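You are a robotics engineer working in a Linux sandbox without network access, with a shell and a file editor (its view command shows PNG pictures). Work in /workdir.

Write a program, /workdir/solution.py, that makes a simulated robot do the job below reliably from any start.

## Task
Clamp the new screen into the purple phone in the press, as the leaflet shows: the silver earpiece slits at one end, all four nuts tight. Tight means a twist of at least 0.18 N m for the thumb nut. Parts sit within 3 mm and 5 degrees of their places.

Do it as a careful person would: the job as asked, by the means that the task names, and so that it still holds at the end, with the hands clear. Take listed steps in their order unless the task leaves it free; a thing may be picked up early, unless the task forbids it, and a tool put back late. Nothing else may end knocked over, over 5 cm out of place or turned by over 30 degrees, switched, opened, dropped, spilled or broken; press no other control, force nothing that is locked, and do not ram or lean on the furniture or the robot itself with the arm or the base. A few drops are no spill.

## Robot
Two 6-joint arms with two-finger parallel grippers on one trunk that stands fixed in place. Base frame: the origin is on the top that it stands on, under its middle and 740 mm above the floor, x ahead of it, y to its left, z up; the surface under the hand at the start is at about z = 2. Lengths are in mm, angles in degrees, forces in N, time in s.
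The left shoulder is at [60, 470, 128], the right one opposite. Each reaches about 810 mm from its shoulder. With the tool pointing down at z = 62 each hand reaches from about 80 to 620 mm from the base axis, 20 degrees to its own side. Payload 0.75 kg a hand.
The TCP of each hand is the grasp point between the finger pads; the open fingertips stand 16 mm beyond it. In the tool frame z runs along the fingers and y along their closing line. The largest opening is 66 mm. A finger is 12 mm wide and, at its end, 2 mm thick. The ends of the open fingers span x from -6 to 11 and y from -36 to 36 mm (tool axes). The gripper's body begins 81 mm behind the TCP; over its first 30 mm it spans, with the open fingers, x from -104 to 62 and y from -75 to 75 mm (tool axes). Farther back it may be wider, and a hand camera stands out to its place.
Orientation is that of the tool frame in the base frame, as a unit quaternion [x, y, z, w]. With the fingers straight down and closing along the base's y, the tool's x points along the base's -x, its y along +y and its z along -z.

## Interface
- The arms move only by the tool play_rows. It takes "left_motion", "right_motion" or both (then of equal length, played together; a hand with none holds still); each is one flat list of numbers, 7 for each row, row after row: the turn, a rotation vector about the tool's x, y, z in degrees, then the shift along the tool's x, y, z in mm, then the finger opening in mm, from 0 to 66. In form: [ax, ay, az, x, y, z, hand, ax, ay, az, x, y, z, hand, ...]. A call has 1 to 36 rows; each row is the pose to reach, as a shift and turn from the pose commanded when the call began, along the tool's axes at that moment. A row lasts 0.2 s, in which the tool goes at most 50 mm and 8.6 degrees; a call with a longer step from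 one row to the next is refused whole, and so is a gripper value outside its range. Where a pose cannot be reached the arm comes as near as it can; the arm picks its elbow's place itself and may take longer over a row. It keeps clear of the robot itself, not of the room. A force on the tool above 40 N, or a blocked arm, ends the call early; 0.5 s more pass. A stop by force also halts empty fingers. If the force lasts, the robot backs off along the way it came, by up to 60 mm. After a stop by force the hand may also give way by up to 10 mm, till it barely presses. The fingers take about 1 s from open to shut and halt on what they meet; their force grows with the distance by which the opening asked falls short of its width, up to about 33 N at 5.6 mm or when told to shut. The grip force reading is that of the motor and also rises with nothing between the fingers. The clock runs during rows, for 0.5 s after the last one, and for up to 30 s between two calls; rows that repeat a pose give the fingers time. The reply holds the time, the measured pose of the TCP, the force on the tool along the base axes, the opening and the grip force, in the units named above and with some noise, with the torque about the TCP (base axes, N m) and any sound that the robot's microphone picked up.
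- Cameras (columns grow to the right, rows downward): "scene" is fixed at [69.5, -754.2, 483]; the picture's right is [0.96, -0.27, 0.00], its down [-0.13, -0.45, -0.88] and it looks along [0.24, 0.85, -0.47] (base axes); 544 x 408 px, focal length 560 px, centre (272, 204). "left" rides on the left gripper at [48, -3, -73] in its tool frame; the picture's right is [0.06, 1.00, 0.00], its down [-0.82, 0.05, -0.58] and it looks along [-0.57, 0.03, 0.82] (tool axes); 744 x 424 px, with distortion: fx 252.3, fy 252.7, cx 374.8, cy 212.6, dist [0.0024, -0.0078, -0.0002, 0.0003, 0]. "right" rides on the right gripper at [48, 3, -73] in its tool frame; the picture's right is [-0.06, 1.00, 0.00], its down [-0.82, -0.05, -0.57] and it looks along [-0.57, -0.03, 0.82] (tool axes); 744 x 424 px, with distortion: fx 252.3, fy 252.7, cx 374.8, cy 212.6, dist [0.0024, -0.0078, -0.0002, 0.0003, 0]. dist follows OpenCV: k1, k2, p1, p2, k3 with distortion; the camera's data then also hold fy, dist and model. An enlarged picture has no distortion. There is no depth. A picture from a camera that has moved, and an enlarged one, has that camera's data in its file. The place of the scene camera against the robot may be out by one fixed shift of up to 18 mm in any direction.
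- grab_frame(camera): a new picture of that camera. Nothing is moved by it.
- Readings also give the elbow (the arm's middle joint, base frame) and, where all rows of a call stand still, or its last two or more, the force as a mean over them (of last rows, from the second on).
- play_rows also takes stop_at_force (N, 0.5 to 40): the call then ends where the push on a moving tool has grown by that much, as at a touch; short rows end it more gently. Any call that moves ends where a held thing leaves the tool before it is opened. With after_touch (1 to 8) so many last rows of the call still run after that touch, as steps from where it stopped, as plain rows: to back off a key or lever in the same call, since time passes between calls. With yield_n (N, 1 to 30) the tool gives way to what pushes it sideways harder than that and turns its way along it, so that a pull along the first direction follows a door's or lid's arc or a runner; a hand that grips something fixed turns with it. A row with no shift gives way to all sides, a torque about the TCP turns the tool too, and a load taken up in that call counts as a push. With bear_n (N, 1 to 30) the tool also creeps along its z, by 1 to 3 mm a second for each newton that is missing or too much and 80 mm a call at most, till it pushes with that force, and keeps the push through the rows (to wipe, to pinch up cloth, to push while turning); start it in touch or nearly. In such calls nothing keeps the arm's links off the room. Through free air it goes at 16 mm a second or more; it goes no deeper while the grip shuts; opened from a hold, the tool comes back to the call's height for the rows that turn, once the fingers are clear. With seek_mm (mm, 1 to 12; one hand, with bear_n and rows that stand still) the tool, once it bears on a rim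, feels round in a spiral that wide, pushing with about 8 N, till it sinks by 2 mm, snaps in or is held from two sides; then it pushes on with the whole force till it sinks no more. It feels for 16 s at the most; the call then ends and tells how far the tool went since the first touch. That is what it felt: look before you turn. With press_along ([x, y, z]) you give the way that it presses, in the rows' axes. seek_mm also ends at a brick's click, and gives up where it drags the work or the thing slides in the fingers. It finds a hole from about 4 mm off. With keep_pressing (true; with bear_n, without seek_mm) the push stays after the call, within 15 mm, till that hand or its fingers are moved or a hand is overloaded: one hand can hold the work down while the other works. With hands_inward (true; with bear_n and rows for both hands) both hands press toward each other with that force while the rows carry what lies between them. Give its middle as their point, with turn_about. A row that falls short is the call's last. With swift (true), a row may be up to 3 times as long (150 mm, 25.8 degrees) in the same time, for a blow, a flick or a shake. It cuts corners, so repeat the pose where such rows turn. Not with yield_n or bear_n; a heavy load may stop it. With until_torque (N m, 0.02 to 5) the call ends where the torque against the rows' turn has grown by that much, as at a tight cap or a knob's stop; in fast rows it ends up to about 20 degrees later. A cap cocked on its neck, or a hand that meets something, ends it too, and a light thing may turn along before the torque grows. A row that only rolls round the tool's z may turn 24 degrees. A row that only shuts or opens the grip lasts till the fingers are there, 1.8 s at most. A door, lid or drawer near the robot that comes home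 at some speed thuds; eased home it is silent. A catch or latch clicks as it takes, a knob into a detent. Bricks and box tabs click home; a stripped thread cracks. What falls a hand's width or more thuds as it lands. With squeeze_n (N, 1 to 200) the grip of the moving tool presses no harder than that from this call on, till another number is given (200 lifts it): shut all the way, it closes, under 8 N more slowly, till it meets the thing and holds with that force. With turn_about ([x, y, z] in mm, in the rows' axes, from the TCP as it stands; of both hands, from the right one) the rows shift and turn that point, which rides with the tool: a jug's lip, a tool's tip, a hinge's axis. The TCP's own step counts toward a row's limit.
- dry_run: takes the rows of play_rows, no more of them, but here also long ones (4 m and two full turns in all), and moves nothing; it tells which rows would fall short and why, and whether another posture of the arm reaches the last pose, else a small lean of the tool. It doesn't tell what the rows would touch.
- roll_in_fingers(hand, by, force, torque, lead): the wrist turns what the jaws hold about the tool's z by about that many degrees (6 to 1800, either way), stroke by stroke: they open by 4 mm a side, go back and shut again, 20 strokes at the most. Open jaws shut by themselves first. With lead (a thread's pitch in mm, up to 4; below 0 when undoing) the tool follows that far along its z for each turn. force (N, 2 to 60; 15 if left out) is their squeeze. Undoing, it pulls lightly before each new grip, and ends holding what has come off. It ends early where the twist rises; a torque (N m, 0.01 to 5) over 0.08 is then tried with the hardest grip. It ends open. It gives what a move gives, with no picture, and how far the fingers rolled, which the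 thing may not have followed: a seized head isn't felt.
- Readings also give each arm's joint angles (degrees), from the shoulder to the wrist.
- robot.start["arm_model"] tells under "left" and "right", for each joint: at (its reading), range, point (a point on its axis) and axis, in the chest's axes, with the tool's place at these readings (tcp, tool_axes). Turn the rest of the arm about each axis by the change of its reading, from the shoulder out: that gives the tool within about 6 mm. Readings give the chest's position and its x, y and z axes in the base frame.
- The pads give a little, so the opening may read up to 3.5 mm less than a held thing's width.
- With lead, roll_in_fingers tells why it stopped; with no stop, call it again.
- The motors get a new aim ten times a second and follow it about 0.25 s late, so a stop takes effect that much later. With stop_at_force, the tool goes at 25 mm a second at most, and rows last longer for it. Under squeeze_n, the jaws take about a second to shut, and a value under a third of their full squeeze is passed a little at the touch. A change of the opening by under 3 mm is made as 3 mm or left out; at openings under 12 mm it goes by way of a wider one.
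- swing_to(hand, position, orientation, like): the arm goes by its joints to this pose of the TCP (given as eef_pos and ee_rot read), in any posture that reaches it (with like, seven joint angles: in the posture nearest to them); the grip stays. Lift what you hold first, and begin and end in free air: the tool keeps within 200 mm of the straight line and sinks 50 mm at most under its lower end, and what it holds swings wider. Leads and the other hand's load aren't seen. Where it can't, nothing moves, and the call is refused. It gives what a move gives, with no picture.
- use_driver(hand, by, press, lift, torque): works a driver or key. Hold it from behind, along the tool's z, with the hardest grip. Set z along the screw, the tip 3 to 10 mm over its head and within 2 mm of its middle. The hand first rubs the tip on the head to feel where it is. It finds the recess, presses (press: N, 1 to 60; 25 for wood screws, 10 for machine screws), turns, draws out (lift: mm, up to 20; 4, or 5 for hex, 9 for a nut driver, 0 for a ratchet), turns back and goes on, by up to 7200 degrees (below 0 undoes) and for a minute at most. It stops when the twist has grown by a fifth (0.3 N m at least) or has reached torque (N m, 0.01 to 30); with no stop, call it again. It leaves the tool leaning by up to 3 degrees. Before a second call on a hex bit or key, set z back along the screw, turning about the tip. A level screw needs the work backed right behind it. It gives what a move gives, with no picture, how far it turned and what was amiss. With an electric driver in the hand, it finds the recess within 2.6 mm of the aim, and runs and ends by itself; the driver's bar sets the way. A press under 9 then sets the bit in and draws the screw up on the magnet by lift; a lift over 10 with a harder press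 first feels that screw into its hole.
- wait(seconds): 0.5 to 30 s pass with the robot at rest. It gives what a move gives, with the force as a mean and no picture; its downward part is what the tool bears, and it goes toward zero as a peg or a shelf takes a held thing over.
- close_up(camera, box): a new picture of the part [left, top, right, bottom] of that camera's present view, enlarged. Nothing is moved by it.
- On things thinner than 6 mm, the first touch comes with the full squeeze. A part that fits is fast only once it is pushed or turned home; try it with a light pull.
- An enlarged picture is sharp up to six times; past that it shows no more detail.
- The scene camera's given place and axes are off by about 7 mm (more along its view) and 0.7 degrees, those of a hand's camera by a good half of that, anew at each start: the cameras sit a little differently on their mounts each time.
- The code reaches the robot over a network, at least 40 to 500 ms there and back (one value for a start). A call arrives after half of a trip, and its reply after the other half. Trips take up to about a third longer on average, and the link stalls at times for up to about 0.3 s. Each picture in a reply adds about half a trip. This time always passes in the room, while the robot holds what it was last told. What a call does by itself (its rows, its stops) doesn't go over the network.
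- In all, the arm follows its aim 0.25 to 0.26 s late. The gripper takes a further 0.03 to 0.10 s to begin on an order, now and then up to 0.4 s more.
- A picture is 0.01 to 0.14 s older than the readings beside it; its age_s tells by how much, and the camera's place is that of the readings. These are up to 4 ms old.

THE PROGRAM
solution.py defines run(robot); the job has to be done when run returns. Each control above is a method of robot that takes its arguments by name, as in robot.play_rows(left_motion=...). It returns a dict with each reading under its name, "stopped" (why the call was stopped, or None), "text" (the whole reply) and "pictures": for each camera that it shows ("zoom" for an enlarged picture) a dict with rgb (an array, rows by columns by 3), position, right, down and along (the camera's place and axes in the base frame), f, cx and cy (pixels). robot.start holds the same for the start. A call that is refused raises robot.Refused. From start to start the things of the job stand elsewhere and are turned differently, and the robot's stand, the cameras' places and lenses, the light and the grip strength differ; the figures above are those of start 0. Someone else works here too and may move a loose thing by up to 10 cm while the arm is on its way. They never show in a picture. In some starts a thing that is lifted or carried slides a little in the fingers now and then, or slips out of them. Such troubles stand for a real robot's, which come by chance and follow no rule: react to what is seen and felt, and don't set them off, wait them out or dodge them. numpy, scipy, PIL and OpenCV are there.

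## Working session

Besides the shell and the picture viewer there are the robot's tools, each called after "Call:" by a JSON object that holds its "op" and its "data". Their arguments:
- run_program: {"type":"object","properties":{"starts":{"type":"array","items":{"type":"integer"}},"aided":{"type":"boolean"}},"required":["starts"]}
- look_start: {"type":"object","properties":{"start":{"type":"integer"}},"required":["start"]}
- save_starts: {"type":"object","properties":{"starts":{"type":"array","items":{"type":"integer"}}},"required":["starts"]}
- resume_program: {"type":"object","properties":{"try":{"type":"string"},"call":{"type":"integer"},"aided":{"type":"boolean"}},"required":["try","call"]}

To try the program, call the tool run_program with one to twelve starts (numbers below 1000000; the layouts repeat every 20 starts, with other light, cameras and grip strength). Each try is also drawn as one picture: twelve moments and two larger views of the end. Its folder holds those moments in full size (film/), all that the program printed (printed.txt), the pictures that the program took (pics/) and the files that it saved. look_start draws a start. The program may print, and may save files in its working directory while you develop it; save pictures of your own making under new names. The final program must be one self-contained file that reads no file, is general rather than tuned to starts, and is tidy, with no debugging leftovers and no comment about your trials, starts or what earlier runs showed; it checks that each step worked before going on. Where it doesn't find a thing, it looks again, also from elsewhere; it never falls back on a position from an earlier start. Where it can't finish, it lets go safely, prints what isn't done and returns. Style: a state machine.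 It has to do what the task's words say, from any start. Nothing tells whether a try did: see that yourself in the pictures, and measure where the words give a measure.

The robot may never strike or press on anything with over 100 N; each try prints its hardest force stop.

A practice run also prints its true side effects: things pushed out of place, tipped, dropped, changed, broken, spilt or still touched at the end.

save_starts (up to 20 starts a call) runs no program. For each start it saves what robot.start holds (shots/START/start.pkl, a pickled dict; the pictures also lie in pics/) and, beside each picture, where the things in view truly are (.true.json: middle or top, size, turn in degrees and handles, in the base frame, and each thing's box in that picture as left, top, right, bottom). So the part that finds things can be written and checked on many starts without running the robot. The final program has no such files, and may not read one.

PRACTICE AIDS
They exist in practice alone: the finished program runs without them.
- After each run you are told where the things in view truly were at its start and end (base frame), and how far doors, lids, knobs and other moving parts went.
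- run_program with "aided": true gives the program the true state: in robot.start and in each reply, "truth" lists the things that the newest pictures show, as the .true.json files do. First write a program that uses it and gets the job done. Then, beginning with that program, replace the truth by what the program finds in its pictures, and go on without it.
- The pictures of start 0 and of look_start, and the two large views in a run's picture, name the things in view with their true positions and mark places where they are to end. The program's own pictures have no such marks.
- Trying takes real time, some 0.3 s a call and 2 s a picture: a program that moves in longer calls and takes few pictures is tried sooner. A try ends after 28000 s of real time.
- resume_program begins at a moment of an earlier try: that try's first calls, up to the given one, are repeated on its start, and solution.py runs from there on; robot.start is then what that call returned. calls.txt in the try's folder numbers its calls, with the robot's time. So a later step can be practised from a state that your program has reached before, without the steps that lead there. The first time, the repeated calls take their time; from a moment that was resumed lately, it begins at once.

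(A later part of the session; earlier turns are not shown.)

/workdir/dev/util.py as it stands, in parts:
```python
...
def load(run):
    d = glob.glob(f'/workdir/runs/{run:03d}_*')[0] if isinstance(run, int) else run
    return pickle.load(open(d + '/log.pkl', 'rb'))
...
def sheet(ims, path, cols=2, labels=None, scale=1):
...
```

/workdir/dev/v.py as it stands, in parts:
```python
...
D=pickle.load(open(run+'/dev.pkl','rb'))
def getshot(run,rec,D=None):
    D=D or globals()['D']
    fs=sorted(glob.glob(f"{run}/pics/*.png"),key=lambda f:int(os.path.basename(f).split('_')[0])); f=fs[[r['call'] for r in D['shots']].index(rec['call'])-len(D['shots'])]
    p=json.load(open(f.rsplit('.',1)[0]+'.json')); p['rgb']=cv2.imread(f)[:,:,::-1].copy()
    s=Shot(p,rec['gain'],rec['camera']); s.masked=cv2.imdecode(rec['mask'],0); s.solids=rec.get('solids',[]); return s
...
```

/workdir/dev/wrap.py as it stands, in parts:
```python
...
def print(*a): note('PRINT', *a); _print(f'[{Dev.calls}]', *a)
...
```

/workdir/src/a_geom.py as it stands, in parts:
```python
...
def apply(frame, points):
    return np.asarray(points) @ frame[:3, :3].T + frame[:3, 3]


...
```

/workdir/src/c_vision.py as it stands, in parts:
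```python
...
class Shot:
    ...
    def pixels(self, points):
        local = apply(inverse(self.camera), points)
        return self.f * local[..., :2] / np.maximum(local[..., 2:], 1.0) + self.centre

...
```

```bash
cd /workdir/runs && awk '/STATE approach top/{f=1} /STATE approach pres/{f=0} f' 018_start9/notes.txt | grep "locate\|sink\|press \|fingers" | cut -c1-150; cd ../dev; python3 v.py 018_start9 $(awk '/STATE approach top/{f=1} /STATE approach pres/{f=0} f' ../runs/018_start9/notes.txt | grep locate | sed 's/\[\([0-9]*\).*/\1/' | python3 -c "
import sys; c=[int(x) for x in sys.stdin]; print(c[1],c[2]-1,c[3]-1,c[-1]-1)")
```

```text
[299 538]   locate top pad q1.00 n110 [ 379.17 -207.36    0.9 ] gap [ 0.67  0.86 -0.09  0.17 -0.47 -0.63] tilt 0.1
[301 541]   locate top pad q1.00 n97 [ 379.11 -207.28    0.94] gap [ 0.03  0.14 -0.   -0.06  0.08  0.04] tilt 0.1
[303 545]   sink z 3.4 miss [0.1  0.05 0.15 0.07 0.55 0.21] F [0.9, 0.6, 1.3] w 65.1
[304 546]   fingers (0,) {'squeeze_n': 12} w 55.4 grip 6.2
[308 552]   locate top pad q0.93 n80 [249.17  29.45  49.61] gap [ 0.22 -0.02 -0.17  0.18  1.4  -0.88] tilt 0.7
[308 552]   press q0.97 n69 [ 0.17 -0.08  0.03  0.   -0.    0.04] sd [0.11 0.12 0.08 0.07 0.1  0.12]
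[311 555]   locate top pad q0.73 n75 [249.58  29.99  37.57] gap [ 0.17 -0.13  0.    0.02  2.66  0.08] tilt 0.2
[311 555]   press q0.97 n70 [-0.01 -0.    0.03 -0.25 -0.36  0.49] sd [0.09 0.11 0.08 0.07 0.09 0.1 ]
[313 560]   sink z 34.1 miss [ 0.24 -0.12  0.1  -0.15  0.33  0.97] F [0.4, 0.1, 2.0] w 54.3
[314 561]   fingers (64,) {} w 64.3 grip 0.1
[317 563]   locate top pad q0.82 n89 [248.73  22.46  30.99] gap [-0.17 -0.01  0.18  0.22 -4.03 -0.26] tilt 0.2
[317 563]   press q0.95 n106 [ 0.05 -0.03 -0.08 -0.2  -0.35  0.04] sd [0.08 0.11 0.08 0.07 0.09 0.11]
```

View /workdir/tmp/a.png

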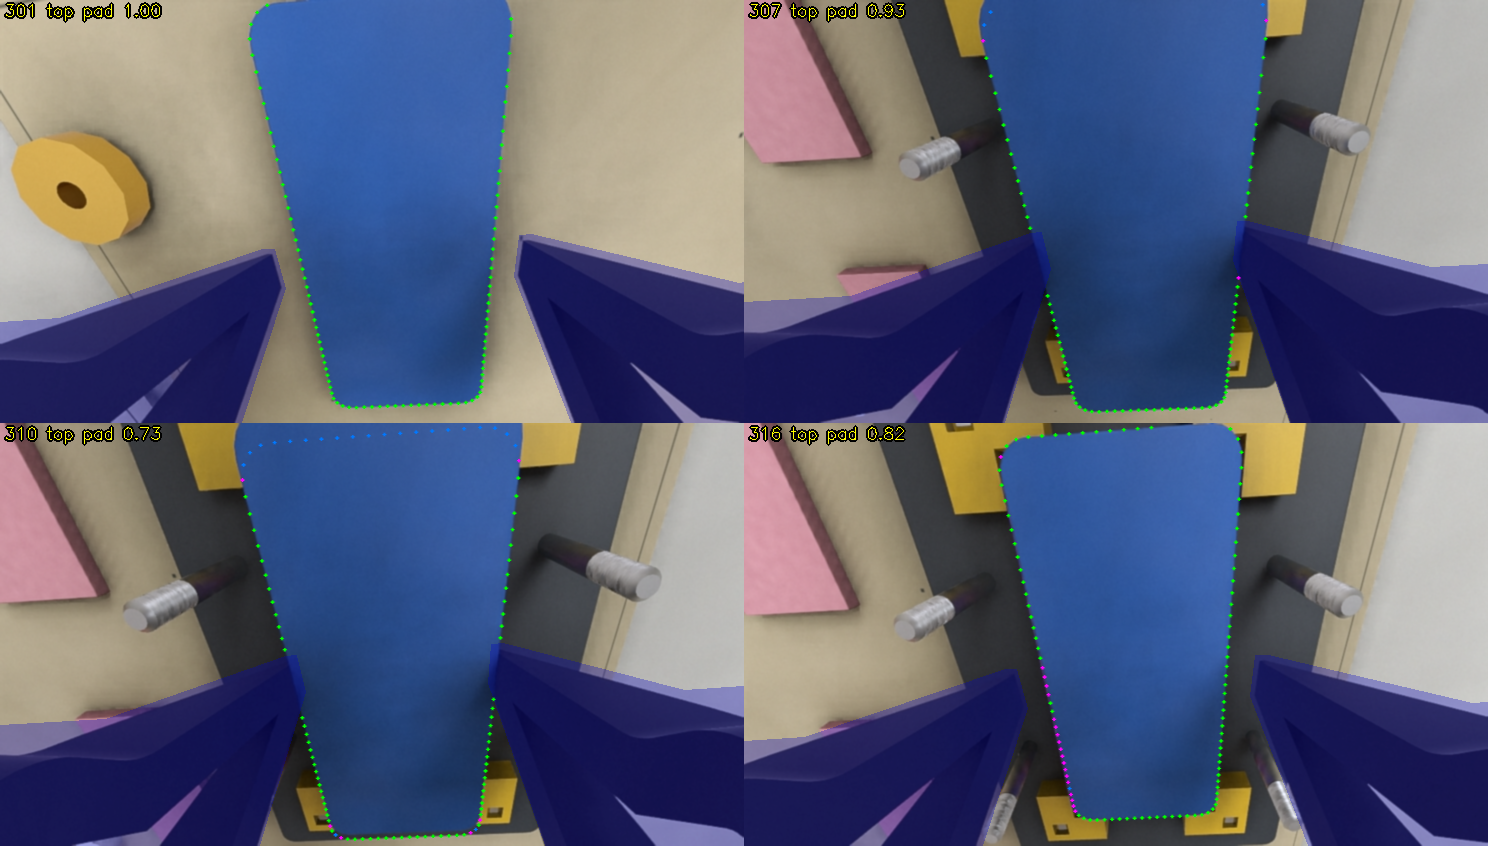

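```bash
cd /workdir/dev && cat > t_rim.py <<'EOF'
import sys; sys.argv=['v','018_start0']
from v import *
ims=[]
for r,cs in (('018_start0',(263,291)),('018_start9',(273,296))):
    run=glob.glob(f'/workdir/runs/{r}')[0]; D=pickle.load(open(run+'/dev.pkl','rb'))
    for c in cs:
        rec=next(x for x in D['shots'] if x['call']==c); s=getshot(run,rec,D); fr=rec['fits'][0][1]
        u=s.pixels(apply(fr,[(x,y,5) for x in (-66,66) for y in (-33,33)])); lo=u.min(0).astype(int).clip(0); hi=u.max(0).astype(int)
        im=np.clip(s.image*1.3,0,255).astype(np.uint8)[lo[1]:hi[1],lo[0]:hi[0]]; ims.append(cv2.resize(im,None,fx=2,fy=2,interpolation=cv2.INTER_CUBIC)[:850,:560])
sheet(ims,'/workdir/tmp/a.png',4)
EOF
python3 t_rim.py
```

```text
(no output)
```

View /workdir/tmp/a.png

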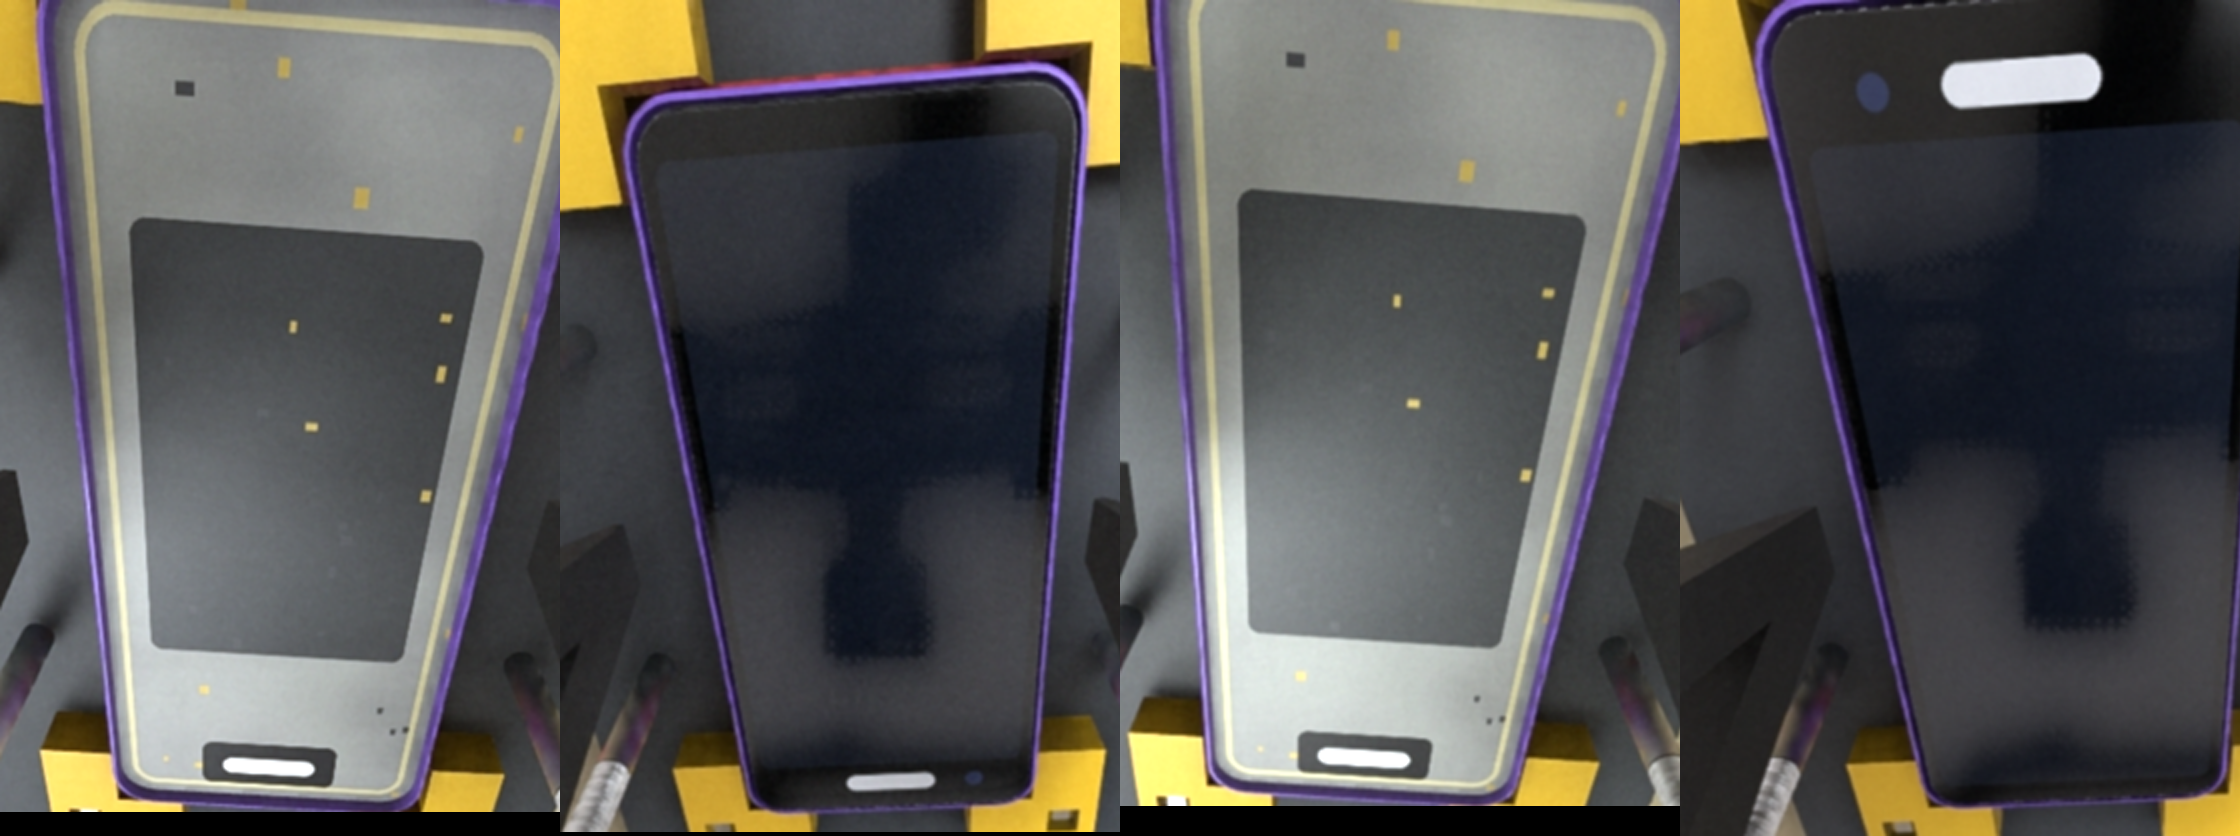

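```bash
cd /workdir && wc -l src/* && cat build.py && cat src/a_geom.py src/b_shapes.py
```

```text
   96 src/a_geom.py
   86 src/b_shapes.py
  191 src/c_vision.py
  286 src/d_arm.py
  152 src/e_parts.py
  186 src/f_bench.py
   98 src/g_plan.py
  239 src/h_job.py
 1334 total
"""build.py [final] | [resume RUN CALL STATE] [set 'python code'] [exp file]"""
import sys, glob, pickle, base64, zlib
src = '\n\n'.join(open(f).read().rstrip('\n') + '\n' for f in sorted(glob.glob('/workdir/src/*.py')))
a = sys.argv[1:]
if a[:1] != ['final']:
    settings = ''
    while a:
        if a[0] == 'resume':
            d = glob.glob(f'/workdir/runs/{a[1]}*')[0]; cps = pickle.load(open(d + '/dev.pkl', 'rb'))['cps']
            key = next(k for k in cps if k[0] == int(a[2]) and (k[1] == a[3] or not any(j == (int(a[2]), a[3]) for j in cps)))
            log = pickle.load(open(d + '/dev.pkl', 'rb'))['log']; last = [r for c, n, kw, r in log if c <= key[0] and 'left_eef_pos' in r][-1]
            settings += f'RESUME.append(({key[0]}, {a[3]!r}, {base64.b64encode(zlib.compress(cps[key]))!r}, {last["left_eef_pos"] + last["right_eef_pos"] + [last["t"]]!r}))\n'; print(d, key); a = a[4:]
        elif a[0] == 'set': settings += a[1] + '\n'; a = a[2:]
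        elif a[0] == 'exp': settings += open(a[1]).read() + '\n'; a = a[2:]
    src += open('/workdir/dev/wrap.py').read().replace('#SETTINGS', settings)
compile(src, 'solution.py', 'exec'); open('/workdir/solution.py', 'w').write(src); print(len(src.splitlines()), 'lines')
"""Clamps a new screen into a phone in a screen press, with two arms and their hand cameras.

Lengths are in mm and angles in degrees. A pose is a 4 x 4 matrix. The world frame is the robot's
base frame; a part's frame lies in the middle of its underside (for a corner stop, under its hole).
"""
import itertools

import cv2
import numpy as np
from scipy.spatial.transform import Rotation


# ---------------------------------------------------------------------------------------------
# Geometry
# ---------------------------------------------------------------------------------------------

def rx(angle):
    c, s = np.cos(np.radians(angle)), np.sin(np.radians(angle))
    return np.array([[1, 0, 0], [0, c, -s], [0, s, c]])


def ry(angle):
    c, s = np.cos(np.radians(angle)), np.sin(np.radians(angle))
    return np.array([[c, 0, s], [0, 1, 0], [-s, 0, c]])


def rz(angle):
    c, s = np.cos(np.radians(angle)), np.sin(np.radians(angle))
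    return np.array([[c, -s, 0], [s, c, 0], [0, 0, 1]])


def pose(rotation, position):
    result = np.eye(4)
    result[:3, :3], result[:3, 3] = rotation, position
    return result


def flat(x=0.0, y=0.0, z=0.0, yaw=0.0):
    return pose(rz(yaw), (x, y, z))


def inverse(frame):
    return pose(frame[:3, :3].T, -frame[:3, :3].T @ frame[:3, 3])


def apply(frame, points):
    return np.asarray(points) @ frame[:3, :3].T + frame[:3, 3]


def turn_of(vector):
    return cv2.Rodrigues(np.radians(np.asarray(vector, float)))[0]


def vector_of(rotation):
    return Rotation.from_matrix(rotation).as_rotvec(degrees=True)


def nudged(frame, step):
    """The frame turned about its own origin by step[:3] and shifted by step[3:], in outer axes."""
    return pose(turn_of(step[:3]) @ frame[:3, :3], frame[:3, 3] + step[3:])


def gap_between(frame, other):
    """The step that `nudged` needs to take `other` to `frame`."""
    return np.r_[vector_of(frame[:3, :3] @ other[:3, :3].T), frame[:3, 3] - other[:3, 3]]


def raised(frame, height):
    return flat(z=height) @ frame


def yaw_of(frame):
    return np.degrees(np.arctan2(frame[1, 0] - frame[0, 1], frame[0, 0] + frame[1, 1]))


def tilt_of(frame):
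    return np.degrees(np.arccos(np.clip(frame[2, 2], -1, 1)))


def levelled(frame):
    return flat(*frame[:3, 3], yaw_of(frame))


def wrapped(angle, period=360.0):
    return (angle + period / 2) % period - period / 2


def unit(vectors):
    return vectors / (np.linalg.norm(vectors, axis=-1, keepdims=True) + 1e-12)


def hand_down(position, yaw, lean=0.0):
    """Tool pose with the fingers down and the camera looking toward yaw; lean tips the fingers that way."""
    return pose(rz(yaw) @ ry(180 - lean), position)


# ---------------------------------------------------------------------------------------------
# Shapes: the edges that a camera can see of a thing, and the solids that hide what lies behind
# ---------------------------------------------------------------------------------------------

UP = np.array([0.0, 0.0, 1.0])


def rounded(length, width, radius, centre=(0, 0), steps=4):
    """Outline of a rectangle with round corners, counter-clockwise."""
    corners = []
    for k, (sx, sy) in enumerate(((1, 1), (-1, 1), (-1, -1), (1, -1))):
        for angle in np.radians(90 * k + np.linspace(0, 90, steps + 1 if radius else 1)):
            corners.append((sx * (length / 2 - radius) + radius * np.cos(angle),
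                            sy * (width / 2 - radius) + radius * np.sin(angle)))
    return np.array(corners) + centre


def polygon(radius, sides, centre=(0, 0)):
    """Outline of a regular polygon with a flat side facing x."""
    angles = (np.arange(sides) + 0.5) * 2 * np.pi / sides
    return radius * np.c_[np.cos(angles), np.sin(angles)] + centre


class Shape:
    """Edge points, each with the normals of its two faces, and convex solids."""

    def __init__(self, middle=(0, 0, 0)):
        self.middle = np.array(middle, float)
        self.points, self.tangents, self.faces = np.zeros((0, 3)), np.zeros((0, 3)), np.zeros((0, 2, 3))
        self.line, self.rim_only, self.group = np.zeros(0, bool), np.zeros(0, bool), np.zeros(0, 'U8')
        self.solids = []

    def edge(self, start, end, faces, spacing, group='', line=False, rim_only=False):
        start, end = np.array(start, float), np.array(end, float)
        count = max(1, int(np.linalg.norm(end - start) / spacing))
        shares = (np.arange(count) + 0.5) / count
        self.points = np.r_[self.points, start + shares[:, None] * (end - start)]
        self.tangents = np.r_[self.tangents, [unit(end - start)] * count]
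        self.faces = np.r_[self.faces, [faces] * count]
        self.line = np.r_[self.line, [line] * count]
        self.rim_only = np.r_[self.rim_only, [rim_only] * count]
        self.group = np.r_[self.group, [group] * count]
        return self

    def ring(self, outline, height, spacing, kind='top', group=''):
        """Edges round an outline: the 'top' or 'foot' of a prism, a 'mark' on a face or a drawn 'line'."""
        for a, b in zip(outline, np.roll(outline, -1, 0)):
            if np.linalg.norm(b - a) > 0.01:
                side = unit(np.array([b[1] - a[1], a[0] - b[0], 0]))
                faces = {'top': (UP, side), 'foot': (side, side)}.get(kind, (UP, UP))
                self.edge((*a, height), (*b, height), faces, spacing, group or kind, line=kind == 'line')
        return self

    def walls(self, outline, bottom, top, spacing, group='wall'):
        """The upright edges of a prism, which count where they are its outline in the picture."""
        sides = np.roll(outline, -1, 0) - outline
        normals = unit(np.c_[sides[:, 1], -sides[:, 0], 0 * sides[:, 0]])
        for corner, faces in zip(outline, zip(np.roll(normals, 1, 0), normals)):
            self.edge((*corner, bottom), (*corner, top), faces, spacing, group, rim_only=True)
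        return self

    def solid(self, outline, bottom, top):
        sides = np.roll(outline, -1, 0) - outline
        normals = unit(np.c_[sides[:, 1], -sides[:, 0], 0 * sides[:, 0]])
        offsets = (normals[:, :2] * outline).sum(1)
        self.solids.append((np.r_[normals, [UP, -UP]], np.r_[offsets, top, -bottom] - 0.05))
        return self

    def prism(self, outline, bottom, top, spacing):
        return self.ring(outline, top, spacing).ring(outline, bottom, spacing, 'foot').solid(outline, bottom, top)

    @property
    def radius(self):
        return np.linalg.norm(self.points - self.middle, axis=1).max()

    def visible_from(self, eye):
        facing = np.einsum('nfk,nk->nf', self.faces, unit(eye - self.points))
        seen = np.where(self.rim_only, facing[:, 0] * facing[:, 1] < 0, facing.max(1) > 0.08)
        seen[seen] = ~hidden(self.points[seen], eye, self.solids)
        return seen

    def solids_at(self, frame, margin=0.0):
        turned = [(normals @ frame[:3, :3].T, offsets) for normals, offsets in self.solids]
        return [(normals, offsets + normals @ frame[:3, 3] + margin) for normals, offsets in turned]
```

```bash
cd /workdir && cat src/c_vision.py
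```

```text
# ---------------------------------------------------------------------------------------------
# Pictures, and fitting shapes to them
# ---------------------------------------------------------------------------------------------

class Shot:
    """One picture, white-balanced and free of distortion, with the camera's pose in the world."""

    def __init__(self, picture, gain, camera):
        self.f, self.centre = picture['f'], np.array([picture['cx'], picture['cy']])
        rgb = picture['rgb']
        if picture.get('dist') is not None:
            lens = np.array([[self.f, 0, picture['cx']], [0, picture['fy'], picture['cy']], [0, 0, 1]])
            ideal = lens.copy()
            ideal[1, 1] = self.f
            rgb = cv2.undistort(rgb, lens, np.array(picture['dist'], float), None, ideal)
        self.image = cv2.GaussianBlur(rgb.astype(np.float32) * np.float32(gain), (0, 0), 0.7)
        self.size = np.array(rgb.shape[1::-1])
        self.camera = camera
        self.masked = np.zeros(rgb.shape[:2], np.uint8)
        self.solids = []

    @property
    def eye(self):
        return self.camera[:3, 3]

    def pixels(self, points):
        local = apply(inverse(self.camera), points)
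        return self.f * local[..., :2] / np.maximum(local[..., 2:], 1.0) + self.centre

    def on_level(self, pixels, height):
        rays = np.c_[(np.atleast_2d(pixels) - self.centre) / self.f, np.ones(len(np.atleast_2d(pixels)))]
        rays = rays @ self.camera[:3, :3].T
        return self.eye + rays * ((height - self.eye[2]) / np.minimum(rays[:, 2], -1e-3))[:, None]

    def mask(self, corners):
        cv2.fillPoly(self.masked, [np.round(np.clip(corners, -2e4, 2e4)).astype(np.int32)], 1)

    def shows(self, points, margin=4):
        """Which of the points lie in the picture, behind neither a finger nor a known solid."""
        pixels = self.pixels(points)
        shown = ((pixels >= margin) & (pixels < self.size - margin - 1)).all(1)
        column, row = np.round(np.clip(pixels, 0, self.size - 1)).astype(int).T
        return shown & (self.masked[row, column] == 0) & ~hidden(points, self.eye, self.solids)

    def colours(self, pixels):
        pixels = np.clip(pixels, -1e3, 1e4).astype(np.float32)
        grid = pixels.reshape(len(pixels), -1, 2)
        found = cv2.remap(self.image, grid[..., 0], grid[..., 1], cv2.INTER_LINEAR, borderMode=cv2.BORDER_REPLICATE)
        return found.reshape(*pixels.shape[:-1], 3)

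    def from_above(self, middle, half, grain):
        """The level of `middle` seen from straight above, half cells of grain mm to each side of it.

        Returns the picture and which of its cells are known; columns follow x and rows follow y.
        """
        cells = (np.arange(2 * half + 1) - half) * grain
        x, y = np.meshgrid(middle[0] + cells, middle[1] + cells)
        points = np.dstack([x, y, np.full_like(x, middle[2])])
        pixels = self.pixels(points).astype(np.float32).clip(-1e3, 1e4)
        span = grain * self.f / max(apply(inverse(self.camera), middle)[2], 50.0)
        source = cv2.GaussianBlur(self.image, (0, 0), 0.4 * span) if span > 1.5 else self.image
        view = cv2.remap(source, pixels[..., 0], pixels[..., 1], cv2.INTER_LINEAR, borderMode=cv2.BORDER_REPLICATE)
        unknown = cv2.remap(self.masked, pixels[..., 0], pixels[..., 1], cv2.INTER_NEAREST, borderValue=1)
        return view, (unknown == 0) & (apply(inverse(self.camera), points)[..., 2] > 1)


EDGE_CONTRAST = 12.0


def hidden(points, eye, solids):
    """Which points lie behind one of the convex solids, each given as (normals, offsets)."""
    result = np.zeros(len(points), bool)
    sight = eye - points
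    start = points + 0.3 * unit(sight)
    for normals, offsets in solids:
        room, rate = offsets - start @ normals.T, sight @ normals.T
        reach = room / np.where(np.abs(rate) < 1e-9, 1e-9, rate)
        enter = np.where(rate < 0, reach, 0).max(1).clip(0)
        leave = np.where(rate >= 0, reach, 1).min(1).clip(None, 1)
        result |= enter < leave
    return result


class Trace:
    """The edge points of a shape that a shot should show when the shape has a given pose."""

    def __init__(self, shot, shape, frame):
        eye = apply(inverse(frame), shot.eye)
        keep = shape.visible_from(eye)
        keep[keep] = shot.shows(apply(frame, shape.points[keep]))
        self.shot, self.points, self.line = shot, shape.points[keep], shape.line[keep]
        self.group = shape.group[keep]
        self.pixels = shot.pixels(apply(frame, self.points))
        along = unit(shot.pixels(apply(frame, self.points + 0.05 * shape.tangents[keep])) - self.pixels)
        self.normals = np.c_[along[:, 1], -along[:, 0]]

    def search(self, reach):
        """Looks across each edge point for the nearest clear edge or bright line."""
        count = len(self.points)
        self.offset, self.found = np.zeros(count), np.zeros(count, bool)
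        if not count:
            return self
        steps = np.arange(-reach - 3, reach + 4)
        along = np.c_[-self.normals[:, 1], self.normals[:, 0]]
        across = self.pixels[:, None] + self.normals[:, None] * steps[:, None]
        profile = sum(self.shot.colours(across + side * along[:, None]) for side in (-1.5, 0, 1.5)) / 3
        grey = profile.mean(2)
        response = np.where(self.line[:, None], 2 * grey[:, 2:-2] - grey[:, :-4] - grey[:, 4:],
                            np.linalg.norm(profile[:, 1:-3] - profile[:, 3:-1], axis=2)).clip(0)
        before, here, after = response[:, :-2], response[:, 1:-1], response[:, 2:]
        steps = steps[3:-3]
        merit = here / (here + 2 * EDGE_CONTRAST) * np.exp(-0.5 * (steps / (0.9 * reach)) ** 2)
        best = np.argmax(merit * ((here >= before) & (here >= after)), 1)
        a, b, c = (values[np.arange(count), best] for values in (before, here, after))
        self.offset = steps[best] + np.clip(0.5 * (a - c) / np.minimum(a - 2 * b + c, -1e-6), -1, 1)
        self.found = (b > 0.5 * EDGE_CONTRAST) & (b >= a) & (b >= c)
        return self

    def equations(self, frame):
        """Misfit in pixels of each found edge, and its change with a step of the frame."""
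        shot, normals = self.shot, self.normals[self.found]
        arms = self.points[self.found] @ frame[:3, :3].T
        local = apply(inverse(shot.camera), arms + frame[:3, 3])
        depth = np.maximum(local[:, 2:], 1.0)
        ideal = local[:, :2] / depth
        misfit = ((shot.f * ideal + shot.centre - self.pixels[self.found]) * normals).sum(1) - self.offset[self.found]
        slope = np.c_[normals, -(normals * ideal).sum(1)] * shot.f / depth @ shot.camera[:3, :3].T
        return misfit, np.c_[np.radians(np.cross(arms, slope)), slope]


class Fit:
    """A shape's pose refined on the edges in some shots; spread tells how far off the guess may be."""

    def __init__(self, shots, shape, guess, spread, start=None, reaches=(8, 4, 2)):
        self.frame = guess if start is None else start
        prior = np.diag(1 / np.asarray(spread, float) ** 2)
        for reach in reaches:
            traces = [Trace(shot, shape, self.frame).search(reach) for shot in shots]
            for sweep in range(4):
                misfit, slopes = (np.concatenate(part) for part in zip(*(t.equations(self.frame) for t in traces)))
                weight = 1 / (1 + (misfit / max(reach / (1.5 + sweep), 0.5)) ** 2) ** 2
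                self.information = slopes.T @ (weight[:, None] * slopes)
                pull = slopes.T @ (weight * misfit) + prior @ gap_between(self.frame, guess)
                self.frame = nudged(self.frame, -np.linalg.solve(self.information + prior, pull))
        traces = [Trace(shot, shape, self.frame).search(2) for shot in shots]
        self.good = np.concatenate([t.found & (np.abs(t.offset) < 1.0) for t in traces])
        self.group = np.concatenate([t.group for t in traces])
        self.count = int(self.good.sum())
        self.quality = self.count / max(len(self.good), 12)
        self.spread = np.sqrt(np.diag(np.linalg.inv(self.information + prior)))

    def share(self, group):
        chosen = self.group == group
        return self.good[chosen].sum() / max(chosen.sum(), 1)


def match(shot, shape, guesses, radius, grain):
    """Slides each guessed pose level, by up to radius in steps of grain, to where its edges show best.

    Returns (score, pose) for each guess, the best first.
    """
    middle = apply(guesses[0], shape.middle)
    span = int(np.ceil(radius / grain))
    half = int(1.3 * shape.radius / grain) + span + 4
    view, known = shot.from_above(middle, half, grain)
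    known = cv2.erode(known.astype(np.uint8), np.ones((3, 3), np.uint8))
    du, dv = (cv2.Sobel(view, cv2.CV_32F, *order) / 4 for order in ((1, 0), (0, 1)))
    uu, vv, uv = (du * du).sum(2), (dv * dv).sum(2), (du * dv).sum(2)
    slopes = np.dstack([uu - vv, 2 * uv]) * (known / (uu + vv + EDGE_CONTRAST ** 2))[..., None]
    slopes, known = (np.lib.stride_tricks.sliding_window_view(a, (2 * span + 1,) * 2, (0, 1)) for a in (slopes, known))

    def on_level(points):
        sight = points - shot.eye
        return (shot.eye + sight * ((middle[2] - shot.eye[2]) / sight[:, 2:]))[:, :2]

    results = []
    for guess in guesses:
        keep = shape.visible_from(apply(inverse(guess), shot.eye)) & ~shape.line
        keep[keep] = ~hidden(apply(guess, shape.points[keep]), shot.eye, shot.solids)
        spots = on_level(apply(guess, shape.points[keep]))
        along = unit(on_level(apply(guess, shape.points[keep] + 0.05 * shape.tangents[keep])) - spots)
        column, row = (np.round((spots - middle[:2]) / grain).astype(int) + half - span).clip(0, 2 * (half - span)).T
        doubled = np.c_[along[:, 1] ** 2 - along[:, 0] ** 2, -2 * along[:, 0] * along[:, 1]].astype(np.float32)
        votes = np.einsum('nk,nkij->nij', doubled, slopes[row, column]).clip(0)
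        scores = (votes ** 2).sum(0) / (0.7 * known[row, column].sum(0) + 0.3 * len(row) + 1)
        best = np.unravel_index(np.argmax(scores), scores.shape)
        stretch = (apply(guess, shape.middle)[2] - shot.eye[2]) / (middle[2] - shot.eye[2])
        results.append((scores[best], flat(*((np.array(best[::-1]) - span) * grain * stretch)) @ guess))
    return sorted(results, key=lambda result: -result[0])
```

```bash
cd /workdir && cat src/d_arm.py
```

```text
# ---------------------------------------------------------------------------------------------
# The arms. A hand's frame has the tool's axes and lies on the roll axis, level with the fingertips.
# ---------------------------------------------------------------------------------------------

UPPER_ARM, FOREARM, WRIST = np.array([59.5, 0.0, 300.0]), 300.0, 199.75
TIP_BEYOND, TIP_ASIDE, WIDEST = 17.2, 4.2, 66.0
JOINT_LOW, JOINT_HIGH = np.array([-120, -90, 20, -80, 12, -172]), np.array([120, 66, 172, 80, 122, 172])
JOINT_LEVER = np.radians([450, 450, 400, 217, 217, 60])
JOINT_FRICTION = np.array([0.25, 0.66, 0.42, 0.12, 0.22, 0.28])
JOINT_SAG = np.array([0, 0.17, 0.16, 1.0, 1.0, 0])
SIDEWAYS = np.array([1, 0, 0, 1, 0, 1])

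# What the readings miss: joint offsets, bending under weight, the hand's turn and shift, the base's tilt.
ERROR_SPREAD = np.r_[1.2, 1.2, 1.2, 2.5, 2.5, 2.5, 0.1, 0.1, 0.3, 0.3, 0.4, 0.4, 0.4, 1.2, 1.2, 1.2, 0.3, 0.3]


class Setback(Exception):
    """A step did not work out, and has to be begun anew."""


def tool_at(q):
    """The TCP's pose, from the shoulder, at the joint angles q."""
    upper = rz(q[0]) @ ry(q[1])
    fore = upper @ ry(q[2])
    axes = fore @ rz(q[3]) @ ry(q[4]) @ rz(q[5])
    return pose(axes, upper @ UPPER_ARM + FOREARM * fore[:, 2] + WRIST * axes[:, 2])


def joints_at(tool):
    """The elbow-up joint angles for a TCP pose; out of reach, the elbow comes out straight."""
    wrist, upper = tool[:3, 3] - WRIST * tool[:3, 2], np.linalg.norm(UPPER_ARM)
    bend = np.arccos(np.clip((wrist @ wrist - upper ** 2 - FOREARM ** 2) / (2 * upper * FOREARM), -1, 1))
    crank = np.arctan2(UPPER_ARM[0], UPPER_ARM[2])
    rise = np.arctan2(np.hypot(*wrist[:2]), wrist[2]) - np.arctan2(np.sin(bend), upper / FOREARM + np.cos(bend))
    q = np.degrees([np.arctan2(wrist[1], wrist[0]), rise - crank, bend + crank])
    rest = (rz(q[0]) @ ry(q[1] + q[2])).T @ tool[:3, :3]
    pitch = np.arccos(np.clip(rest[2, 2], -1, 1))
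    return np.r_[q, np.degrees([np.arctan2(rest[1, 2], rest[0, 2]), pitch, np.arctan2(rest[2, 1], -rest[2, 0])])]


def weight_torques(q):
    """The torque in N m that the arm's weight puts on each joint."""
    (s1, sf, s3, s4), (c1, cf, c3, c4) = (f(np.radians([q[1], q[1] + q[2], q[3], q[4]])) for f in (np.sin, np.cos))
    elbow = 3.44 * sf + 0.7 * (cf * c3 * s4 + sf * c4)
    return np.array([0, 0.94 * c1 + 5.85 * s1 + elbow, elbow, -0.7 * sf * s3 * s4, 0.7 * (sf * c3 * c4 + cf * s4), 0])


def finger_edges(gap):
    """The fingers' edges that the hand's own camera sees, in the hand's frame."""
    shape, faces = Shape(), (-UP, -UP)
    for side in (1, -1):
        def spot(x, y, z=0.0):
            return np.array([TIP_ASIDE + x, side * (gap / 2 + y), z])
        shape.edge(spot(4.2, -0.065), spot(-4.2, -0.065), faces, 0.8)
        shape.edge(spot(-5.5, 0, -1.5), spot(-17.33, 3.31, -34), faces, 2.0)
        shape.edge(spot(5.23, 2.28, -1.5), spot(9.35, 12.95, -24), faces, 1.5)
    return shape


class Arm:
    """One arm with its gripper and camera, moved by what is known of its errors and its joints' friction."""

    def __init__(self, robot, name):
        self.robot, self.name = robot, name
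        self.side = side = 1 if name == 'left' else -1
        self.shoulder = np.array([60.0, 470.0 * side, 128.0])
        axes = [[0.0593 * side, -0.8174, -0.5729], [0.9982, 0.0491 * side, 0.0332 * side], [0, -0.5739, 0.8189]]
        self.lens = pose(Rotation.from_matrix(axes).as_matrix(), (48, -3 * side, -73 - TIP_BEYOND))
        picture = robot.start['pictures'][name]
        self.focal, self.centre = picture['f'], np.array([picture['cx'], picture['cy']])
        self.half_size = np.array(picture['rgb'].shape[1::-1]) / 2
        self.gain = np.full(3, 170.0 / np.percentile(picture['rgb'], 75))
        self.errors = np.zeros(len(ERROR_SPREAD))
        self.bias, self.trim = np.zeros(6), np.zeros(6)
        self.read(robot.start)
        self.opening, self.aim, self.slack = WIDEST, None, np.zeros(3)

    # The model

    def fixings(self, errors):
        base = pose(turn_of((*errors[16:18], 0)), self.shoulder)
        return base, pose(turn_of(errors[10:13]), errors[13:16] + TIP_BEYOND * UP)

    def hand_at(self, q, errors=None):
        errors = self.errors if errors is None else errors
        base, tips = self.fixings(errors)
        return base @ tool_at(q + errors[:6] + np.r_[0, errors[6:10], 0] * weight_torques(q)) @ tips

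    def joints_for(self, hand):
        base, tips = self.fixings(self.errors)
        q = joints_at(inverse(base) @ hand @ inverse(tips)) - self.errors[:6]
        return q - np.r_[0, self.errors[6:10], 0] * weight_torques(q)

    def reaches(self, hand):
        q = self.joints_for(hand)
        return ((q > JOINT_LOW) & (q < JOINT_HIGH)).all() and q[2] + self.errors[2] > 15

    @property
    def hand(self):
        return self.hand_at(self.q)

    def read(self, reply):
        angles = np.delete(reply[self.name + '_joint angles'], 2) * np.where(SIDEWAYS, -self.side, 1)
        self.q = joints_at(pose(tool_at(angles)[:3, :3], reply[self.name + '_eef_pos'] - self.shoulder))
        self.width = reply[self.name + '_grip_width']
        return reply

    # Moves

    def resting_aim(self, q):
        """The command under which no joint is urged away from q."""
        return q + self.bias - JOINT_SAG * weight_torques(q)

    def take_aim(self):
        """Commands the present pose anew, so that the pose which rows start from is known."""
        aim = self.resting_aim(self.q)
        tool = flat(*self.shoulder) @ tool_at(aim)
        turn = Rotation.from_matrix(tool[:3, :3]).as_quat()
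        self.read(self.robot.swing_to(hand=self.name, position=tool[:3, 3].tolist(), orientation=turn.tolist()))
        self.aim = aim

    def play(self, aims, **options):
        """Commands the joint angles one after the other, a row each."""
        if self.aim is None:
            self.take_aim()
        steps = [self.aim]
        for aim in aims:
            leap = np.abs(gap_between(tool_at(aim), tool_at(steps[-1])))
            parts = int(max(np.linalg.norm(leap[:3]) / 8, np.linalg.norm(leap[3:]) / 46)) + 1
            steps += list(np.linspace(steps[-1], aim, parts + 1)[1:])
        for first in range(1, len(steps), 36):
            shifts = [inverse(tool_at(self.aim)) @ tool_at(aim) for aim in steps[first:first + 36]]
            rows = np.concatenate([np.r_[vector_of(shift[:3, :3]), shift[:3, 3], self.opening] for shift in shifts])
            reply = self.read(self.robot.play_rows(**{self.name + '_motion': rows.tolist()}, **options))
            self.aim = steps[first + len(shifts) - 1]
            if reply['stopped']:
                self.aim = None
                raise Setback(f'the {self.name} arm was stopped: {reply["stopped"]}')
            if 'out of reach' in reply['text']:
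                self.take_aim()

    def follow(self, path, free=True):
        """Leads the joints along a path against their friction; in free air it learns from the miss."""
        moving = np.abs(np.array(path) - self.q).max(0) * JOINT_LEVER > 0.2
        path = np.where(moving, path, self.q)
        ways = np.sign(np.diff(path, axis=0, prepend=[self.q]))
        aims = [self.resting_aim(q) + way * JOINT_FRICTION for q, way in zip(path, ways)]
        self.play(aims + aims[-1:] + [self.resting_aim(path[-1])])
        if free:
            self.bias += 0.15 * np.clip(path[-1] - self.q, -0.4, 0.4) * moving

    def straight(self, start, end, pace):
        """The joint path of a straight move between two hand poses, pace mm a row."""
        gap = gap_between(end, start)
        rows = int(max(np.linalg.norm(gap[:3]) / 6, np.linalg.norm(gap[3:]) / pace)) + 1
        return [self.joints_for(nudged(start, gap * share)) for share in np.arange(1, rows + 1) / rows]

    def move(self, hand, pace=15.0, free=True):
        if not self.reaches(hand):
            raise Setback(f'the {self.name} arm cannot reach a pose')
        self.follow(self.straight(self.hand, hand, pace), free)

    def hover(self, hand, within, tries=6):
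        """Comes down to a pose, each joint always from the same side, until it is met within so many mm.

        The joints stay loaded, so that `sink` can go on from here without any lost motion.
        """
        if not self.reaches(hand):
            raise Setback(f'the {self.name} arm cannot reach a pose')
        q, top = self.joints_for(hand), self.joints_for(raised(hand, 6))
        ways = np.sign(q - top + 0.03 * SIDEWAYS)[[5, 1, 2, 3, 4, 5]]
        path = [top - 0.3 * ways * SIDEWAYS] * 2 + [top, (top + q) / 2, q]
        for attempt in range(tries):
            back = np.sign(path[0] - self.q)
            self.play([self.resting_aim(step) + self.trim + way * JOINT_FRICTION
                       for step, way in zip(path, [back, back, ways, ways, ways])])
            self.trim += max(0.8 / (attempt + 1), 0.35) * np.clip(q - self.q, -0.6, 0.6)
            miss = gap_between(hand, self.hand)
            if np.linalg.norm(miss * (0.5, 0.5, 1, 1, 1, 0.25)) < within * (1 + 0.1 * attempt):
                break
        outward, spot = rz(q[0])[:, 0], tool_at(q)[:3, 3]
        amends = 0.6 * (miss[3:] @ outward * outward + miss[5] * UP)
        easing = np.radians(ways[0] * JOINT_FRICTION[0]) * np.cross(UP, spot)
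        self.slack = tool_at(self.aim)[:3, 3] - spot + amends - easing

    def sink(self, hand, pace=3.0):
        """Goes on from a hover to a pose under it, by a pure shift. Returns how far the hand stays over it."""
        start, end = tool_at(self.aim), tool_at(self.joints_for(hand))[:3, 3] + self.slack
        rows = int(np.linalg.norm(end - start[:3, 3]) / pace) + 1
        self.play([joints_at(pose(start[:3, :3], spot)) for spot in np.linspace(start[:3, 3], end, rows + 1)[1:]])
        return self.hand[2, 3] - hand[2, 3]

    def wiggle(self, radial, tangential):
        """Circles the command level round its place, so that a part which bears on an edge slides off it."""
        start = tool_at(self.aim)
        angles = np.radians(np.arange(180, 541, 45))
        circle = np.c_[radial * np.cos(angles), tangential * np.sin(angles), 0 * angles] @ rz(self.q[0]).T
        self.play([joints_at(flat(*step) @ start) for step in (*circle, np.zeros(3))])

    def roll(self, by, pace=22.0, **options):
        """Turns the wrist alone, pace degrees a row. Returns why it was stopped, or None."""
        if self.aim is None:
            self.take_aim()
        turns = np.linspace(0, by, int(abs(by) / pace) + 2)[1:]
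        rows = [value for turn in turns for value in (0, 0, turn, 0, 0, 0, self.opening)]
        reply = self.read(self.robot.play_rows(**{self.name + '_motion': rows}, **options))
        self.aim = None if reply['stopped'] else self.aim + by * np.eye(6)[5]
        return reply['stopped']

    def rest(self, rows=1, **options):
        self.play([self.resting_aim(self.q)] * rows, **options)

    def set_fingers(self, opening, **options):
        self.opening = min(opening, WIDEST)
        self.rest(**options)

    # Pictures

    def shoot(self, points=None, gap=None):
        """A picture from the hand's camera, enlarged round some points if given; gap is that of the fingers."""
        if points is None:
            picture = self.robot.grab_frame(camera=self.name)['pictures'][self.name]
        else:
            local = apply(inverse(self.hand @ self.lens), points)
            pixels = self.focal * local[:, :2] / np.maximum(local[:, 2:], 20) + self.centre
            low, high = (np.clip(end, 0, 2 * self.half_size) for end in (pixels.min(0), pixels.max(0)))
            half = np.clip(max((high - low) / 2 / self.half_size), 1 / 5, 0.99) * self.half_size
            middle = np.clip((low + high) / 2, half, 2 * self.half_size - half)
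            box = np.r_[middle - half, middle + half].clip(0).tolist()
            picture = self.robot.close_up(camera=self.name, box=box)['pictures']['zoom']
        shot = Shot(picture, self.gain, self.hand @ self.lens)
        if gap != 0:
            self.mask_fingers(shot, self.width if gap is None else gap)
        return shot

    def mask_fingers(self, shot, gap):
        outline = np.array([(6, -0.8, 1), (-6, -0.8, 1), (-20.6, 3.2, -40), (13.3, 21.4, -40), (13.3, 50, -40), (6, 2.4, 1)])
        for side in (1, -1):
            corners = apply(self.hand, (outline + (TIP_ASIDE, gap / 2, 0)) * (1, side, 1))
            near, far, inner, knee, wide, outer = shot.pixels(corners)
            down, out = 12 * (inner - far), 12 * (wide - knee)
            shot.mask([near, far, far + down, knee + out + down, knee + out, knee, outer])

    def find_fingers(self):
        """Finds where the camera truly sits against the fingertips. Returns whether they were seen well."""
        shape = finger_edges(self.width)
        shot = self.shoot(apply(self.hand, [(0, y, z) for y in (-45, 45) for z in (-20, 20)]), gap=0)
        shot.camera = pose(rx(180), (0, 0, 0)) @ self.lens
        guesses = [pose(rx(180), shot.camera[:3, 2] * depth) for depth in np.arange(-24, 25, 1.5)]
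        fits = [Fit([shot], shape, guess, (0.1, 0.1, 0.1, 9, 9, 9))
                for _, guess in match(shot, shape, guesses, 14, 0.5)[:4]]
        best = max(fits, key=lambda fit: fit.count)
        if best.quality > 0.6:
            self.lens = flat(*-(rx(180) @ best.frame[:3, 3])) @ self.lens
        return best.quality > 0.6


def calibrate(arms, sightings, press):
    """Solves for the arms' errors and the press's pose, so that all sightings of the press agree.

    A sighting is (arm, joint angles, the press's pose in the camera's frame, weights of its six misfits).
    """
    count = len(ERROR_SPREAD)

    def unpack(values):
        errors = {arm.name: values[3 + k * count:3 + (k + 1) * count] for k, arm in enumerate(arms)}
        return flat(*values[:2], press[2, 3], values[2]), errors

    def misfits(values):
        guess, errors = unpack(values)
        return np.concatenate([weights @ gap_between(arm.hand_at(q, errors[arm.name]) @ arm.lens @ seen, guess)
                               for arm, q, seen, weights in sightings])

    values = np.concatenate([[*press[:2, 3], yaw_of(press)]] + [arm.errors for arm in arms])
    prior = np.r_[np.zeros(3), np.tile(ERROR_SPREAD, len(arms)) ** -2]
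    for sweep in range(4):
        misfit = misfits(values)
        slopes = np.array([misfits(values + 1e-4 * step) - misfit for step in np.eye(len(values))]).T / 1e-4
        size = np.linalg.norm(misfit.reshape(-1, 6), axis=1)
        trust = np.repeat(1 / (1 + (size / 4) ** 2 * (sweep > 1)), 6)
        normal = slopes.T @ (trust[:, None] * slopes) + np.diag(prior)
        values = values - np.linalg.solve(normal, slopes.T @ (trust * misfit) + prior * values)
    press, errors = unpack(values)
    for arm in arms:
        arm.errors = errors[arm.name]
    return press
```

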